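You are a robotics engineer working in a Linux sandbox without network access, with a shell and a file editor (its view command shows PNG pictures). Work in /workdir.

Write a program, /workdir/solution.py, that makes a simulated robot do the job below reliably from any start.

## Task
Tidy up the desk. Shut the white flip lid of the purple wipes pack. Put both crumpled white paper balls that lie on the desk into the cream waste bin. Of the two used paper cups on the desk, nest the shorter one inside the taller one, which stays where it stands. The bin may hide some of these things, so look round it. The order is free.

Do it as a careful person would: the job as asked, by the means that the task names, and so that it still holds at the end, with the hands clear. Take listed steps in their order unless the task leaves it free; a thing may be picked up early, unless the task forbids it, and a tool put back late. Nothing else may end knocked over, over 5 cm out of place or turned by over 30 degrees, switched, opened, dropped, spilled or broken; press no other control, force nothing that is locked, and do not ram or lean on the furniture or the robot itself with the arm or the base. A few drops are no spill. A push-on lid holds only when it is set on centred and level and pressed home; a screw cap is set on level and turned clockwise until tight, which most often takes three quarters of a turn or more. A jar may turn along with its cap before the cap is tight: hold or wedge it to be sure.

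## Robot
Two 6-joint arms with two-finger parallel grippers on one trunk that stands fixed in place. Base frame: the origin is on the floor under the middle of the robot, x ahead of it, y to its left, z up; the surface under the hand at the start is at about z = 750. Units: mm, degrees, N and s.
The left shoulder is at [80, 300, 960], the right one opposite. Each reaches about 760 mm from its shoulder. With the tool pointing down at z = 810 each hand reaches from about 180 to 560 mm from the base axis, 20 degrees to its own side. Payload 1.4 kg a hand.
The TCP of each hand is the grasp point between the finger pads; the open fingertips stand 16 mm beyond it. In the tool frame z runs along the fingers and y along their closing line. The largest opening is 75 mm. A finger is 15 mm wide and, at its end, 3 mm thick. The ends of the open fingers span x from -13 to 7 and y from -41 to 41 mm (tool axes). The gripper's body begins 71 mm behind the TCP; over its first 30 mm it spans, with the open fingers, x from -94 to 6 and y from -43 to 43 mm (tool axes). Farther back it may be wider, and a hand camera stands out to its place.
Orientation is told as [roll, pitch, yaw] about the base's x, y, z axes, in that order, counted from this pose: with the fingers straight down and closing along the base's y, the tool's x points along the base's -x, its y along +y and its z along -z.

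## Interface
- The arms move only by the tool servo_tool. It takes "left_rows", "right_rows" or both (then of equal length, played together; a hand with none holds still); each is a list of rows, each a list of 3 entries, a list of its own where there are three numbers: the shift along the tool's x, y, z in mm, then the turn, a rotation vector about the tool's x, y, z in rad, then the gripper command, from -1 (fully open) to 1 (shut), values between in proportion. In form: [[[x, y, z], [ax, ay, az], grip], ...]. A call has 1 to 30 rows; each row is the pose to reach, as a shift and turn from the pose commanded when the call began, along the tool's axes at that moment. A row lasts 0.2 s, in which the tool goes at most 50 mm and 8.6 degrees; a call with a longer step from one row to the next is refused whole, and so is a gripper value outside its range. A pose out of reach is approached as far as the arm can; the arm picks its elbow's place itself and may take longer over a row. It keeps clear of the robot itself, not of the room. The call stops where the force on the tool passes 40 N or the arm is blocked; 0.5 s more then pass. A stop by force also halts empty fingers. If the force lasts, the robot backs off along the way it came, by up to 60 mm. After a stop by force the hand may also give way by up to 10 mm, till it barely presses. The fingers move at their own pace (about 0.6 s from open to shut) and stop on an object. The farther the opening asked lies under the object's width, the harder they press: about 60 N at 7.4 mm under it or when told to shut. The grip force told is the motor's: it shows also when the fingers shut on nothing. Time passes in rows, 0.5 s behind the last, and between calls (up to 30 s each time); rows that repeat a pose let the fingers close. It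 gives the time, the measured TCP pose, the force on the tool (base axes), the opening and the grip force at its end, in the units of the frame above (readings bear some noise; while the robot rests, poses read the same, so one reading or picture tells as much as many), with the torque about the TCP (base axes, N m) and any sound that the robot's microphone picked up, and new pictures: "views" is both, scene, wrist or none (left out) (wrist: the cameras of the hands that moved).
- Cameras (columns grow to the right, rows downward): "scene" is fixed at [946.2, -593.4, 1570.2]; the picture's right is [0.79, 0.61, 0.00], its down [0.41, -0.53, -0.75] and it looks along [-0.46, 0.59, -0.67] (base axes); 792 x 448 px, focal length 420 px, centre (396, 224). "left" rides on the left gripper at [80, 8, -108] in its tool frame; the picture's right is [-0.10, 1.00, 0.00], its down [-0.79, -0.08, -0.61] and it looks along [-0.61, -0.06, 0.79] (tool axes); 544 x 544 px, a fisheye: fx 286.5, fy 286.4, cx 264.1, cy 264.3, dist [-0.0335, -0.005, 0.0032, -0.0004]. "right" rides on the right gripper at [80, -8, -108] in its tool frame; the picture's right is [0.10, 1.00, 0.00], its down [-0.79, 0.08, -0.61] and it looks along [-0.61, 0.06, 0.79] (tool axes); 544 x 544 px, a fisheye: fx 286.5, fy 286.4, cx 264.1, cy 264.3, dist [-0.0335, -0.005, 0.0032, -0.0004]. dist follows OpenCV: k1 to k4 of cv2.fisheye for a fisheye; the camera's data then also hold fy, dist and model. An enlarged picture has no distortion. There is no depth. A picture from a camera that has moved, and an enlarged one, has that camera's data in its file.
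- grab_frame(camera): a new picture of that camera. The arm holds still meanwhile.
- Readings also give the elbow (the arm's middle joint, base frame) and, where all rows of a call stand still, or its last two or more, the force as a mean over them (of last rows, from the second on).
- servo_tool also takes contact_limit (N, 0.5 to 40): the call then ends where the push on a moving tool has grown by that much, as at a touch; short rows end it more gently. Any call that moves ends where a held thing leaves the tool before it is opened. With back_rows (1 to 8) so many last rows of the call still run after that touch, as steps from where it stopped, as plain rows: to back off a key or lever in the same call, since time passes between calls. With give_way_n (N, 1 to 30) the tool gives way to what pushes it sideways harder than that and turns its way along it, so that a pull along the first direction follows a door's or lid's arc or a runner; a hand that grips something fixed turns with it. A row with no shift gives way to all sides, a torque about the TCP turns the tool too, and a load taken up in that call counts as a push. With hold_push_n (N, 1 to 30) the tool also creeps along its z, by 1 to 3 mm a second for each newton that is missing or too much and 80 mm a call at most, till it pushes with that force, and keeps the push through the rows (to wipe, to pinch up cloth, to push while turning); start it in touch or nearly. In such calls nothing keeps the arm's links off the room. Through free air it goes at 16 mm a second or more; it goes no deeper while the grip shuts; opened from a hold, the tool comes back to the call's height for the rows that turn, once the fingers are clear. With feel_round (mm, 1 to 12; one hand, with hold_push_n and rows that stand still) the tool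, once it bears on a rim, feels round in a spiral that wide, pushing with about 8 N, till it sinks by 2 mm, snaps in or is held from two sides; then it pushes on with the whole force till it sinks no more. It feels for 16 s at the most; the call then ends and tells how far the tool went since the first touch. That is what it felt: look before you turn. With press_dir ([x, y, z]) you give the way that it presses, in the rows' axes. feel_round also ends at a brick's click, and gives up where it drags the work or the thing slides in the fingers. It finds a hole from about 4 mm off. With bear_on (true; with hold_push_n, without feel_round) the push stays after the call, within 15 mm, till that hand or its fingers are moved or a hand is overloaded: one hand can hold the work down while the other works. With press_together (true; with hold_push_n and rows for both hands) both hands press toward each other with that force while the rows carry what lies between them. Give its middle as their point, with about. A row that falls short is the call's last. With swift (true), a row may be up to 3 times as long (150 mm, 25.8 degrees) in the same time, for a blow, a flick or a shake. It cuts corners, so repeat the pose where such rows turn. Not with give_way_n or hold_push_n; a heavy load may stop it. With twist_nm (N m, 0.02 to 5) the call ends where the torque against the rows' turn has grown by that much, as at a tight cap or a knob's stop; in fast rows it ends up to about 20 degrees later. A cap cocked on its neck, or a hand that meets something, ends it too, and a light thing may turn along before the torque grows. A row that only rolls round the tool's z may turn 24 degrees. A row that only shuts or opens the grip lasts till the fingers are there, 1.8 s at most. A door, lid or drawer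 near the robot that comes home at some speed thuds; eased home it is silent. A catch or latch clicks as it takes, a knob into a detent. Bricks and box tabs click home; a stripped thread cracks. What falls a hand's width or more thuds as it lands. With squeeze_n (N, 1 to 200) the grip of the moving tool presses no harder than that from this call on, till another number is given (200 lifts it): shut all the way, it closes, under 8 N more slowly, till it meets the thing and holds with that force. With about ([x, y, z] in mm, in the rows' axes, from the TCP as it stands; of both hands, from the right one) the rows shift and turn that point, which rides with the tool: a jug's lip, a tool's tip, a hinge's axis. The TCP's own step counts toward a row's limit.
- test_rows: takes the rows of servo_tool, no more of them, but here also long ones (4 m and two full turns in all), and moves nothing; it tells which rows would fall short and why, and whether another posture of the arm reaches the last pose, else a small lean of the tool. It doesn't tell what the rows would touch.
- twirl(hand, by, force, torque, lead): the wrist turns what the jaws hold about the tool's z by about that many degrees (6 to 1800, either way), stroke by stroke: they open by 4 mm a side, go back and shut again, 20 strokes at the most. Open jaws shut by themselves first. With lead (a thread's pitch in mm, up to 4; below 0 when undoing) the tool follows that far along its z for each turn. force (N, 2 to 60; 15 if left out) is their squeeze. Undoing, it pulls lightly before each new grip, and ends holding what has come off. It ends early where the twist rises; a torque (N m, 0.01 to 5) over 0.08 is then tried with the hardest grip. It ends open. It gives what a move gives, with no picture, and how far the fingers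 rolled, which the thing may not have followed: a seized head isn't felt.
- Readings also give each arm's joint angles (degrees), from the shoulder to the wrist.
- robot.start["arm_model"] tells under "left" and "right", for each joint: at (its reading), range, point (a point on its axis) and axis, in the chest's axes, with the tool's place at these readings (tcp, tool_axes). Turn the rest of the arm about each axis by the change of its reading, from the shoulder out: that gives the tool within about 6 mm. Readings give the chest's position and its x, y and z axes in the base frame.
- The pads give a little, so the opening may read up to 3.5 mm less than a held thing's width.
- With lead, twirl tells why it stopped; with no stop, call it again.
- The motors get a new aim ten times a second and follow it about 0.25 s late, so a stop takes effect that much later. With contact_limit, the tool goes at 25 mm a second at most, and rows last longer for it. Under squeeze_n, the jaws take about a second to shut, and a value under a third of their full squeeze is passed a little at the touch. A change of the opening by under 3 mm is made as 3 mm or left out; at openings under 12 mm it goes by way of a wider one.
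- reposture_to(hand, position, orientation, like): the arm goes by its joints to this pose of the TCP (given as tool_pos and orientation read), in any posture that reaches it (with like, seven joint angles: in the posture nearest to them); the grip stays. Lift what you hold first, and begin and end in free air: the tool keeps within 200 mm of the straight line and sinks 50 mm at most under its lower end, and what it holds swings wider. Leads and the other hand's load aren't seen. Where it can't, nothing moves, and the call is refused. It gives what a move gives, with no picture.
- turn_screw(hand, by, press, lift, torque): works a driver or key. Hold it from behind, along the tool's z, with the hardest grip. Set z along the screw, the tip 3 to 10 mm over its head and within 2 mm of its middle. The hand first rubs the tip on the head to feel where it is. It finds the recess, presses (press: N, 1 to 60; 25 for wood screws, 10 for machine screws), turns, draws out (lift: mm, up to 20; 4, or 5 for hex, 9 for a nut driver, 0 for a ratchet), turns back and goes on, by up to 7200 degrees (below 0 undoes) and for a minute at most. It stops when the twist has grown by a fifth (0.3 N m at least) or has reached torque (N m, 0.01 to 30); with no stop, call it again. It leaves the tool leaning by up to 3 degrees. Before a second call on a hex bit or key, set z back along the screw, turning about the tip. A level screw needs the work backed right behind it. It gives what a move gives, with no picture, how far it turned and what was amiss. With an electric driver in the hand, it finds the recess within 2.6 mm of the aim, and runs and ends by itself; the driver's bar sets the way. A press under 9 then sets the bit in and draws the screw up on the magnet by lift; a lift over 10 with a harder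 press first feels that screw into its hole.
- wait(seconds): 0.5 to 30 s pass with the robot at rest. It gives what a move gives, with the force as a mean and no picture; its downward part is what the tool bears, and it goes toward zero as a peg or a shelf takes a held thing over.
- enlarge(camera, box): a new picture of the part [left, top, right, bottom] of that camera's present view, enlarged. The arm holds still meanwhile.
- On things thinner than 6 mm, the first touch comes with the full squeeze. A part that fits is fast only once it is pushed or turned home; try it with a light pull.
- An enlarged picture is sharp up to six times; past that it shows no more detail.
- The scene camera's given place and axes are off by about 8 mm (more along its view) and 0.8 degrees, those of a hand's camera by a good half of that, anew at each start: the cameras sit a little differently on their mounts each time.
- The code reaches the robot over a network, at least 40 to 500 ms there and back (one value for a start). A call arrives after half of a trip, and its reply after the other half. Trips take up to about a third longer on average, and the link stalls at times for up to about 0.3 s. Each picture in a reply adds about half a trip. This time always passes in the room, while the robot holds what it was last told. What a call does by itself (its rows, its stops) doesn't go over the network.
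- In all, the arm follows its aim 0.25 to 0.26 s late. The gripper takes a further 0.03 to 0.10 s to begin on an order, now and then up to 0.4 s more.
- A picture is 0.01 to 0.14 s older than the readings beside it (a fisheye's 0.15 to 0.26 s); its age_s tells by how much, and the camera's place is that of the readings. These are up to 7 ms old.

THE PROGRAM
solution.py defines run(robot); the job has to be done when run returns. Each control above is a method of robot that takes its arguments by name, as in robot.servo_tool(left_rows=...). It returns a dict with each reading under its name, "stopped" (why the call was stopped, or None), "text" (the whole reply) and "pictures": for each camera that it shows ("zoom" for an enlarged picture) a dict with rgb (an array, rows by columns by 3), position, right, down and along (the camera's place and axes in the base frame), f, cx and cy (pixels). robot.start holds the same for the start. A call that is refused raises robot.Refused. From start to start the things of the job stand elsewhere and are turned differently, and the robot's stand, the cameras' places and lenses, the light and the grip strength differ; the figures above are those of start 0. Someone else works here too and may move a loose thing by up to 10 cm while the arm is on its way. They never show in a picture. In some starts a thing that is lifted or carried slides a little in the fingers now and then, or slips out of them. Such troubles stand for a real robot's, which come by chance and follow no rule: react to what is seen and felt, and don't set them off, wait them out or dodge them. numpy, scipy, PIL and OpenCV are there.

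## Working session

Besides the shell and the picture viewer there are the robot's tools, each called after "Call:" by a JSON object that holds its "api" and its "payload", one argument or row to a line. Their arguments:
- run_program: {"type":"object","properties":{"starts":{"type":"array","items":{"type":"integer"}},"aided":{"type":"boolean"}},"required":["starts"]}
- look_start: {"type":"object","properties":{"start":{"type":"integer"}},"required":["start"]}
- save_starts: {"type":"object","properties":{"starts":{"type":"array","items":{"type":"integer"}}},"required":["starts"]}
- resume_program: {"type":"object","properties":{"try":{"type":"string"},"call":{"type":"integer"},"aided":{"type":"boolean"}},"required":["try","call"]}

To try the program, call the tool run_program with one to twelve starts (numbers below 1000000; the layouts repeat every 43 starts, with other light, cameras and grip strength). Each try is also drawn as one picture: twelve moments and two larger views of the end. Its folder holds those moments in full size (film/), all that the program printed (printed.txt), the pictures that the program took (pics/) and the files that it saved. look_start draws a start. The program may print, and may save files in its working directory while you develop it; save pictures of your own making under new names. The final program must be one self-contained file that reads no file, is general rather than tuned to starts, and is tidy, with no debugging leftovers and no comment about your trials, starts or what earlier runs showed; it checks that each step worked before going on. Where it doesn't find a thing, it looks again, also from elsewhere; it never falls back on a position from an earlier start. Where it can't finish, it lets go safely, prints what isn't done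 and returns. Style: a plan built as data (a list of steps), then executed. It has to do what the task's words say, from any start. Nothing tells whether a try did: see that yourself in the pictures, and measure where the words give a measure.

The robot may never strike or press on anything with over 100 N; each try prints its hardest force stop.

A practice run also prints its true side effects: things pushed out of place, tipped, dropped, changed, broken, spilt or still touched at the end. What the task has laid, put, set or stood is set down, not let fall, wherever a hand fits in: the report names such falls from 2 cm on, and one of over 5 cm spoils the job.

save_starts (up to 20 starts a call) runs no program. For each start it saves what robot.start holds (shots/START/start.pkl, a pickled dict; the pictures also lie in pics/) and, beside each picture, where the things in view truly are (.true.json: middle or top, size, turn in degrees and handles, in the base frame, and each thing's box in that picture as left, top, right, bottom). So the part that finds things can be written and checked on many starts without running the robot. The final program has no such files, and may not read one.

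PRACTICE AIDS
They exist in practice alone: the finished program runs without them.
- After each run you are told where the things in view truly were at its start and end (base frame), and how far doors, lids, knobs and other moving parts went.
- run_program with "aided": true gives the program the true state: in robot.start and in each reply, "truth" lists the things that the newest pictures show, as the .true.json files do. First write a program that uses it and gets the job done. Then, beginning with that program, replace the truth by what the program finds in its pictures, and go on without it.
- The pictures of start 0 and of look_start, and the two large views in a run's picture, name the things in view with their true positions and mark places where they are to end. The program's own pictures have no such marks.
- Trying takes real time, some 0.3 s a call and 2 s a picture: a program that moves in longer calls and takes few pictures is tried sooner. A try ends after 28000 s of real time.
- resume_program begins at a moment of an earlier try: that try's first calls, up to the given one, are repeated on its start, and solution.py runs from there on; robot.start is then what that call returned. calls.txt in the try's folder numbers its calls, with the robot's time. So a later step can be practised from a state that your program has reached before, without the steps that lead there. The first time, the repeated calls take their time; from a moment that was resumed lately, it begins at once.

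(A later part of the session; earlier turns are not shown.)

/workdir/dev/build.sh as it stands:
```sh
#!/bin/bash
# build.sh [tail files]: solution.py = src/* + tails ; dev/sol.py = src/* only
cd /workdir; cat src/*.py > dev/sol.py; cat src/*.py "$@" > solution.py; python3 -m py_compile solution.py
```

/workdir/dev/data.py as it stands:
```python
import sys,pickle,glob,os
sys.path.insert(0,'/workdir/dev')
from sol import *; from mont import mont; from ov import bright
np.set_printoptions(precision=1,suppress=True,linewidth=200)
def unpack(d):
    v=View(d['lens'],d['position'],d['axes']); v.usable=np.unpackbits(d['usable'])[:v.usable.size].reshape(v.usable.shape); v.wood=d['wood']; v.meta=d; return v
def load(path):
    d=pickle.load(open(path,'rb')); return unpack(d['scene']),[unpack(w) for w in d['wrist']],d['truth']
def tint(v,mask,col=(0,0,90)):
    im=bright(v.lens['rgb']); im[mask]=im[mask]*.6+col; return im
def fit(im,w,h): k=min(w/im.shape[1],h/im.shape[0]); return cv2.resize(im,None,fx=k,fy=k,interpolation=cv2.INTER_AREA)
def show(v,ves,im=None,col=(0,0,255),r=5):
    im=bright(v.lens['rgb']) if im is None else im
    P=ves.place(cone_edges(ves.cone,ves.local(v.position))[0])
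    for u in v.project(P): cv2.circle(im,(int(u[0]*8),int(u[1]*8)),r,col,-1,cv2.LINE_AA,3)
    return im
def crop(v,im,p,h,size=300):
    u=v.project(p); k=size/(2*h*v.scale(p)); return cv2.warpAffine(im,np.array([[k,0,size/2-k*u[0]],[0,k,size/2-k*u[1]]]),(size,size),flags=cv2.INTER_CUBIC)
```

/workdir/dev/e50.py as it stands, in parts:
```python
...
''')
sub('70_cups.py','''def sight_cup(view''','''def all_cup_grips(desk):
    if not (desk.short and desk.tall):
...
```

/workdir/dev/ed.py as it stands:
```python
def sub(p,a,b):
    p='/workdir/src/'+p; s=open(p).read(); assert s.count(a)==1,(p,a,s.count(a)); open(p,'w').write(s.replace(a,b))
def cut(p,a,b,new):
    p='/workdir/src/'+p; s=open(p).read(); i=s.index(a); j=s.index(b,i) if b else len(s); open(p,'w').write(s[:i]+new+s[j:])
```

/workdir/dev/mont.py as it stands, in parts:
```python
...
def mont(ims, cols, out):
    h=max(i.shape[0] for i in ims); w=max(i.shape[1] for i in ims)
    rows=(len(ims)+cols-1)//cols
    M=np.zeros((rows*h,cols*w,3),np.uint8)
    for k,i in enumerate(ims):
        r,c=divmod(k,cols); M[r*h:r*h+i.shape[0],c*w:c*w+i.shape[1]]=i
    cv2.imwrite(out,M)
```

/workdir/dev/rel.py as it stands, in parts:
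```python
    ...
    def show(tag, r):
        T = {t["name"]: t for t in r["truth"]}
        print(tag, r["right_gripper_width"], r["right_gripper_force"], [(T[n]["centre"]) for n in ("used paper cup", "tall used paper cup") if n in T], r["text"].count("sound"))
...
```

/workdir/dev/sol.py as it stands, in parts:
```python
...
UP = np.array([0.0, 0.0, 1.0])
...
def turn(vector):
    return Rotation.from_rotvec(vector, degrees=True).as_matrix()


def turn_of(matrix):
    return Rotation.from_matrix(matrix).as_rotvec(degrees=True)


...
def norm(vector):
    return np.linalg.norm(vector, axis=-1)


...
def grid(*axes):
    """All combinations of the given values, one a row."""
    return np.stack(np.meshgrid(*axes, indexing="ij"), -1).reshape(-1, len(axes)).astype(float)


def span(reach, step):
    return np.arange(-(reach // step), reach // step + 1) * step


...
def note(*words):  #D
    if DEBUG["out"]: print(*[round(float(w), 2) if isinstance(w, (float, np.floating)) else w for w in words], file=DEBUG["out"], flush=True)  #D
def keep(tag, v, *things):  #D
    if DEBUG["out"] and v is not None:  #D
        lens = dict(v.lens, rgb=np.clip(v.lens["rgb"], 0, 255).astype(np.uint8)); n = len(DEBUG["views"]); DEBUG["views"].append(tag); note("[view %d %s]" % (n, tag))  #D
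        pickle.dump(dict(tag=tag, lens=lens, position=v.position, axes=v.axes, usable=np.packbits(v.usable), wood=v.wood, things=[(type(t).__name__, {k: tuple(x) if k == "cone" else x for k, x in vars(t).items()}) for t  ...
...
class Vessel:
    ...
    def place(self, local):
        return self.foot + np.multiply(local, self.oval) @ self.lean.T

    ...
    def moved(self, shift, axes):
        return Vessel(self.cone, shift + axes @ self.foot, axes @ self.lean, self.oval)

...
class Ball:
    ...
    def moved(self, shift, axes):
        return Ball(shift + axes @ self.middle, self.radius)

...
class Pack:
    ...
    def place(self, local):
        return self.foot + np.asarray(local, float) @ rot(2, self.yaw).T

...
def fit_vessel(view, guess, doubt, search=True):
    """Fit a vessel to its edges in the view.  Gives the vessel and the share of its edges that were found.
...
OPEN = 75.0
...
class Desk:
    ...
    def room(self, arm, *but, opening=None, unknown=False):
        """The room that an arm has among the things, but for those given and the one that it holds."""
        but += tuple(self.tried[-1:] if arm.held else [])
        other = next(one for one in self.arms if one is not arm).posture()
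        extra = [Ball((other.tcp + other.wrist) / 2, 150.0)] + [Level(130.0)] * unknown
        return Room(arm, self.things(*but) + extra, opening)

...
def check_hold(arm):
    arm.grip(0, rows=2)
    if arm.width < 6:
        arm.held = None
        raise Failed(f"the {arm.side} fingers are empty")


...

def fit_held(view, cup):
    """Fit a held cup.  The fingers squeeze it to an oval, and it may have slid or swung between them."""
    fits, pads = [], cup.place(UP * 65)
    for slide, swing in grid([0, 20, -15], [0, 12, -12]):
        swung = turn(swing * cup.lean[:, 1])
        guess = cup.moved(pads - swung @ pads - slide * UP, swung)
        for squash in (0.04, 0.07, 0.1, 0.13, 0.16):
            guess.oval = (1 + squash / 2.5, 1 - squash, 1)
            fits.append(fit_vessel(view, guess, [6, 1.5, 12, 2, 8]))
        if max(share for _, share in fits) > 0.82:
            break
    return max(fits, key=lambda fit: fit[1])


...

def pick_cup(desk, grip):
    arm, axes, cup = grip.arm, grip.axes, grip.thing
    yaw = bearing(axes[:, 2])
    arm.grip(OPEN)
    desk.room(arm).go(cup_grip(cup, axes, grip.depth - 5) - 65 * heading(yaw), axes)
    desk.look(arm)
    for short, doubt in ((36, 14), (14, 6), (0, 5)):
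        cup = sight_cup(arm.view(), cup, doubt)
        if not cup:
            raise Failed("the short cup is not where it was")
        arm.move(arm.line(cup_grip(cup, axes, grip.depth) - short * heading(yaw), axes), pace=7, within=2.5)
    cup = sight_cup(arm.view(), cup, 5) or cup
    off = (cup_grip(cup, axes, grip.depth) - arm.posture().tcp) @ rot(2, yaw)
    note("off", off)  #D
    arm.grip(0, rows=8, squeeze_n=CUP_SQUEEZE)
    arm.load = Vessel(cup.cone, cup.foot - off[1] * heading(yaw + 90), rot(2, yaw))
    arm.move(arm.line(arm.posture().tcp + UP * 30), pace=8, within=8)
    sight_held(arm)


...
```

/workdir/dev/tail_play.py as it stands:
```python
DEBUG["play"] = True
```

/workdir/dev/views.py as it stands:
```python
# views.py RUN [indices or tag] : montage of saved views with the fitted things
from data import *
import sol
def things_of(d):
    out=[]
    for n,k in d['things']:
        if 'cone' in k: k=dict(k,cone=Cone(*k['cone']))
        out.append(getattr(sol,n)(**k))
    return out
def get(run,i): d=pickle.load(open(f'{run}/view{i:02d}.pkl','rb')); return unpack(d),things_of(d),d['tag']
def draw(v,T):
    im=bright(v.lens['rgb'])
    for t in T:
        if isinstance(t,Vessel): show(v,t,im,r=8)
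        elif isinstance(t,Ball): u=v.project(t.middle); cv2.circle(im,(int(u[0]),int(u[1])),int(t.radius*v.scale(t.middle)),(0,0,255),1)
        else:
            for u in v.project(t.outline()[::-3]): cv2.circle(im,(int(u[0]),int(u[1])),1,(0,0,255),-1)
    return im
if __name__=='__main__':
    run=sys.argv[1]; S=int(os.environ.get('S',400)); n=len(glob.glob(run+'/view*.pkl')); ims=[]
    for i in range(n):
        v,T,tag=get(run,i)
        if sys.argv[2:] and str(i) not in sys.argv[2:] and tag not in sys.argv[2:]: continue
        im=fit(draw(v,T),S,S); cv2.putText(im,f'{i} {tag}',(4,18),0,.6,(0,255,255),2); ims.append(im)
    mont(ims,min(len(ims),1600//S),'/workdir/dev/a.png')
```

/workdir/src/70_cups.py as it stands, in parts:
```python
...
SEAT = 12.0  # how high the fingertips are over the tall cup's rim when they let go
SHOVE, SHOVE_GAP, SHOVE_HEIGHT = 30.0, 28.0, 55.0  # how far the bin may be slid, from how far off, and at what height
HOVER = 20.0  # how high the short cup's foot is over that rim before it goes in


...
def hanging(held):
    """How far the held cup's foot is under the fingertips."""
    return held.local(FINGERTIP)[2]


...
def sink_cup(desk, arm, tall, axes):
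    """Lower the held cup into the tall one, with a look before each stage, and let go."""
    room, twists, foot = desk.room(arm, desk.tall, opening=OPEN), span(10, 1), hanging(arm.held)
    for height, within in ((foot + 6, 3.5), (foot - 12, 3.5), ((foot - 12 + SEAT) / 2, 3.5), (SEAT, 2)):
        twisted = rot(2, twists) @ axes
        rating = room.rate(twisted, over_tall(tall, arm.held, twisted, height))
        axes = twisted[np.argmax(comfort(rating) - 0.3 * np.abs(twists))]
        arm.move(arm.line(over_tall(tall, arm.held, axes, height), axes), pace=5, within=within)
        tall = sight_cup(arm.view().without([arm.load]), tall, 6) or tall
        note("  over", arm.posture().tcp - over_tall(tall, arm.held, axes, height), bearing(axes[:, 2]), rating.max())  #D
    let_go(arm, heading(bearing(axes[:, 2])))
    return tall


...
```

```bash
cd /workdir/dev; cat > t49.py <<'E'
from views import *
ims=[]
for run,i,slide,swing in (('../runs/041_start32',30,0,8),('../runs/041_start42',30,8,-14),('../runs/040_start4012',29,25,-17),('../runs/043_start23',29,25,-10)):
    v,T,_=get(run,i); c=T[0]
    pads=c.place(UP*65); R=turn(swing*c.lean[:,1]); p=c.moved(pads-R@pads+(slide if i!=29 or '23' not in run[-2:] else -slide)*UP,R); s,sh=fit_held(v,p)
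    im=show(v,c,r=6); show(v,s,im,(255,0,0),6); ims.append(crop(v,im,c.middle,85,400)); print(sh,s.oval,c.oval,s.middle-c.middle)
mont(ims,4,'a.png')
E
python3 t49.py; grep -n "^held\|  over\|^cup \|placing" ../runs/041_start32/out.txt | tail -14
```

```text
0.8541666666666666 (1.04, 0.9, 1) (1.064, 0.84, 1) [-2.7 -2.  -2.2]
0.9375 (1.04, 0.9, 1) (1.04, 0.9, 1) [ 0.  0. -0.]
0.9056603773584906 (1.016, 0.96, 1) (1.052, 0.87, 1) [15.2  6.9 -7.4]
0.967741935483871 (1.052, 0.87, 1) (1.04, 0.9, 1) [  1.9   0.9 -24.2]
127:cup 98.0 [ 367.1 -358.7  750.5] [-0.3 -0.5  0.2] [-0.2  0.3  0. ] 0.94
130:cup 98.0 [ 367.3 -357.9  750.6] [-0.1  0.6  0.1] [0.1 0.  0. ] 0.93
134:held 0.87 [ 1.  -0.2 -0.1] [-0.1 -0.4 -0. ] 0.98 60.1
135:placing 75.0 0.0 -4 17.5 59.85
139:held 0.84 [1.3 3.  1.3] [-0.2 -1.8  0. ] 0.7 53.8
141:cup 115.0 [635.1 -97.7 753.9] [1.6 1.2 3.9] [0.1 0.  0. ] 0.88
145:cup 115.0 [635.7 -98.4 755.6] [ 0.3 -1.5  1.7] [ 0.9 -0.3  0. ] 0.96
146:  over [ 1.2  1.5 -4.1] 71.0 20.9
151:cup 115.0 [634.8 -98.4 753.9] [-0.8  0.4 -1.7] [ 0.4 -0.2  0. ] 0.85
152:  over [ 0.4 -0.2 -4.2] 71.0 20.94
155:cup 115.0 [634.4 -97.9 754. ] [-0.6  0.2  0.1] [ 0.7 -0.4  0. ] 0.95
156:  over [ 0.1 -0.   1.1] 71.0 20.41
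161:cup 115.0 [ 635.5 -101.9  752.9] [ 1.3 -3.4 -1.1] [ 0.1 -0.2  0. ] 0.95
162:  over [-1.   3.8  2.7] 71.0 20.44
```

View /workdir/dev/a.png

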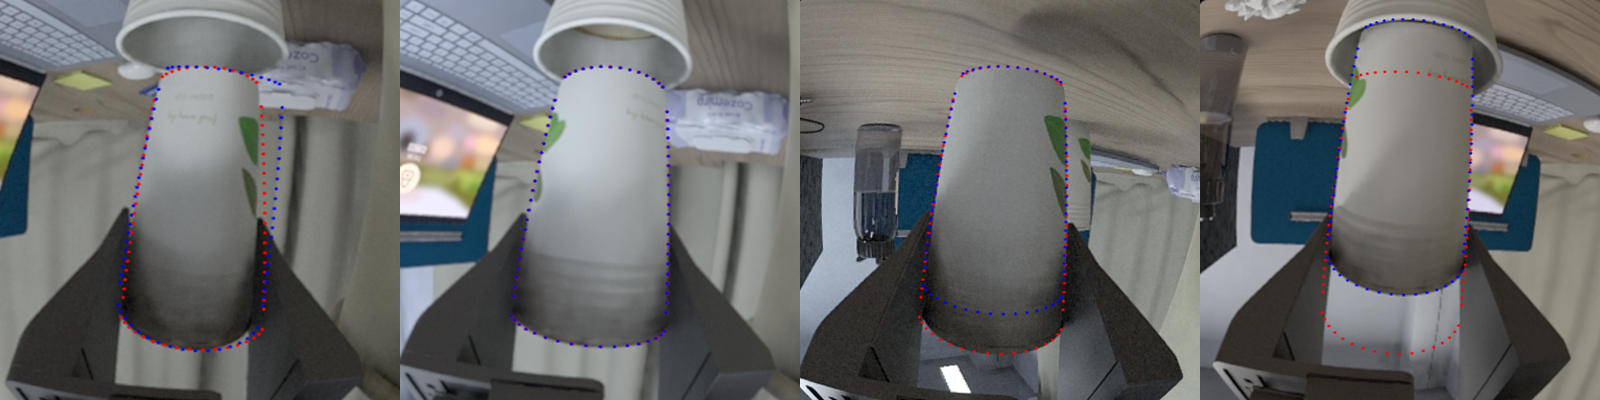

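```bash
cd /workdir/dev; python3 - <<'E'
from ed import *
cut('70_cups.py','def fit_held(view, cup):','def pick_cup','''def fit_held(view, cup, width):
    """Fit a held cup.  The fingers squeeze it to an oval of their width, and it may have slid or swung between them."""
    fits, pads = [], cup.place(UP * 65)
    for slide, swing in grid([0, 20, -15], [0, 12, -12]):
        swung = turn(swing * cup.lean[:, 1])
        guess = cup.moved(pads - swung @ pads - slide * UP, swung)
        for squash in 1 - width / 70 + span(0.03, 0.03):
            guess.oval = (1 + squash / 2.5, 1 - squash, 1)
            fits.append(fit_vessel(view, guess, [6, 1.5, 12, 2, 8]))
        if max(share for _, share in fits) > 0.8:
            break
    return max(fits, key=lambda fit: fit[1])


def sight_held(arm):
    """See how the cup sits in the fingers."""
    check_hold(arm)
    view, cup = arm.view(), arm.load
    seen, share = fit_held(view, cup, arm.width)
    keep("held", view, seen); note("held", seen.oval[1], (seen.middle - cup.middle) @ cup.lean, turn_of(cup.lean.T @ seen.lean), share, arm.width)  #D
    if share > 0.6:
        arm.load = seen


''')
E
bash build.sh; python3 -c "
from sol import *; print(span(0.03,0.03))"; cat > t48.py <<'E'
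from views import *
import time,re
rng=np.random.default_rng(int(sys.argv[1]))
v,T,_=get('../runs/043_start23',29)
c=T[0]
lean=c.lean@turn([0,-10.5,0]); mid=c.middle+lean@[16.8,1.4,3.9]; prior=Vessel(c.cone, mid-lean@(UP*49), lean, c.oval)
t=time.time(); s,sh=fit_held(v,prior,62.6); print('fault',(s.middle-prior.middle)@prior.lean, turn_of(prior.lean.T@s.lean), sh, s.oval, time.time()-t)
for run in sorted(glob.glob('../runs/04[01]*')+glob.glob('../runs/03[5-9]*')):
    txt=open(run+'/out.txt').read()
    for i,w in re.findall(r'\[view (\d+) held\]\nheld .* ([\d.]+)\n',txt):
        i=int(i); w=float(w)
        v,T,_=get(run,i); c=T[0]
        s0,sh0=fit_held(v,c,w)
        slide,swing=rng.uniform(-5,30),rng.uniform(-18,18); pads=c.place(UP*65); R=turn(swing*c.lean[:,1])
        p=c.moved(pads-R@pads+slide*UP,R); t=time.time(); s,sh=fit_held(v,p,w)
        if norm(s0.foot-c.foot)>2.5 or norm(s.foot-s0.foot)>2.5 or sh0<.82:
            print(run[-9:],i,w,round(s0.oval[1],2),c.oval[1],'plain',(s0.foot-c.foot)@c.lean,round(sh0,2),'|',round(slide),round(swing),'err foot',(s.foot-s0.foot)@c.lean,turn_of(s0.lean.T@s.lean),round(sh,2),round(time.time()-t,1))
E
python3 t48.py 0
```

```text
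[-0.  0.  0.]
fault [-11.8  -0.9 -30.1] [ 0.1 15.   0. ] 0.9180327868852459 (np.float64(1.0422857142857143), np.float64(0.8942857142857144), 1) 0.5344715118408203
5_start23 29 57.2 0.82 0.84 plain [-2.3 -0.  -0.4] 0.9 | 17 -8 err foot [3.1 0.1 0.5] [ 0.9 -3.5  0. ] 0.85 0.1
5_start23 30 57.2 0.85 0.87 plain [-2.9 -0.4 -1.5] 0.83 | -4 -17 err foot [-0.2 -0.1 -0. ] [-0.1  0.2 -0.1] 0.83 0.1
5_start23 32 57.2 0.85 0.87 plain [-4.1 -0.4 -1.1] 0.83 | 23 15 err foot [-0.2 -0.  -0.1] [0.  0.1 0. ] 0.81 0.6
5_start25 30 54.8 0.81 0.84 plain [-4.4 -0.2 -1.8] 0.88 | 25 -17 err foot [-0.1 -0.  -0. ] [ 0.  0. -0.] 0.88 0.5
5_start26 29 60.4 0.86 0.87 plain [-0.1  0.1  0. ] 0.84 | 21 -12 err foot [ 8.9  1.2 -2.1] [ 1.1 -9.3  0.2] 0.84 0.5
5_start27 31 59.0 0.84 0.87 plain [-5.1 -0.3 -0.7] 0.94 | -4 -14 err foot [5.8 0.4 0.8] [ 0.3 -5.1  0. ] 0.89 0.1
5_start28 25 61.8 0.88 0.9 plain [-1.7 -0.  -0.2] 0.96 | 18 5 err foot [-6.  -0.5  3.6] [ 0.6 -3.5 -0. ] 0.87 0.1
5_start28 26 61.8 0.91 0.9299999999999999 plain [-7.  -2.6 -1.3] 0.86 | 17 -4 err foot [-5.6 -0.4 -0.8] [ 0.1  4.2 -0.3] 0.84 0.4
6_start27 29 59.2 0.88 0.87 plain [ 0.9 -0.   0.1] 0.96 | 9 14 err foot [-29.9   3.    6.5] [ 2.3 26.8 -0.5] 0.83 0.3
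36_start8 33 58.6 0.87 0.84 plain [-5.8 -2.6 -0.7] 0.85 | 23 -9 err foot [5.4 2.5 0.6] [ 1.6 -4.2 -0. ] 0.81 0.7
7_start27 30 58.3 0.86 0.84 plain [3.4 0.3 0.4] 0.89 | 7 -13 err foot [-0.   0.   0.1] [0.  0.1 0. ] 0.91 0.2Traceback (most recent call last):
  File "/workdir/dev/t48.py", line 9, in <module>
    txt=open(run+'/out.txt').read()
        ~~~~^^^^^^^^^^^^^^^^
FileNotFoundError: [Errno 2] No such file or directory: '../runs/038_start27/out.txt'
```

```bash
cd /workdir/dev; python3 - <<'E'
from ed import *
cut('70_cups.py','def fit_held(view, cup, width):','def sight_held','''def fit_held(view, cup, width):
    """Fit a held cup.  The fingers squeeze it to an oval of their width, and it may have slid or swung between them."""
    fits, pads = [], cup.place(UP * 65)
    for slide, swing in grid([0, 20, -15], [0, 12, -12]):
        swung = turn(swing * cup.lean[:, 1])
        guess = cup.moved(pads - swung @ pads - slide * UP, swung)
        for squash in 1 - width / 70 + np.array([-0.03, 0, 0.03]):
            guess.oval = (1 + squash / 2.5, 1 - squash, 1)
            seen, share = fit_vessel(view, guess, [6, 1.5, 12, 2, 8])
            fits.append((seen, share - 0.1 * bool(slide or swing)))
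        if max(share for _, share in fits) > 0.8:
            break
    return max(fits, key=lambda fit: fit[1])


''')
sub('70_cups.py','''    room, twists, foot = desk.room(arm, desk.tall, opening=OPEN), span(10, 1), hanging(arm.held)
    for height, within in ((foot + 6, 3.5), (foot - 12, 3.5), ((foot - 12 + SEAT) / 2, 3.5), (SEAT, 2)):''','''    room, twists, foot = desk.room(arm, desk.tall, opening=OPEN), span(10, 1), hanging(arm.held)
    seat = max(SEAT, foot - NESTED_DEPTH)
    for height, within in ((foot + 6, 3.5), (foot - 12, 3.5), ((foot - 12 + seat) / 2, 3.5), (seat, 2)):''')
sub('70_cups.py','''SHOVE, SHOVE_GAP, SHOVE_HEIGHT = 30.0, 28.0, 55.0  # how far the bin may be slid, from how far off, and at what height
HOVER = 20.0  # how high the short cup's foot is over that rim before it goes in
''','''HOVER, NESTED_DEPTH = 20.0, 64.0  # how high the short cup's foot is over that rim at first, and how far it goes in at most
SHOVE, SHOVE_GAP, SHOVE_HEIGHT = 30.0, 28.0, 55.0  # how far the bin may be slid, from how far off, and at what height
''')
E
bash build.sh dev/tail_play.py; python3 -c "
print([(l, l+43*k) for l,k in zip([8,9,1,17,19,30,33,40,0,2,3,4],[101,2345,777,15001,4321,909,12000,333,20202,5150,8888,1717])])"
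```

```text
[(8, 4351), (9, 100844), (1, 33412), (17, 645060), (19, 185822), (30, 39117), (33, 516033), (40, 14359), (0, 868686), (2, 221452), (3, 382187), (4, 73835)]
```

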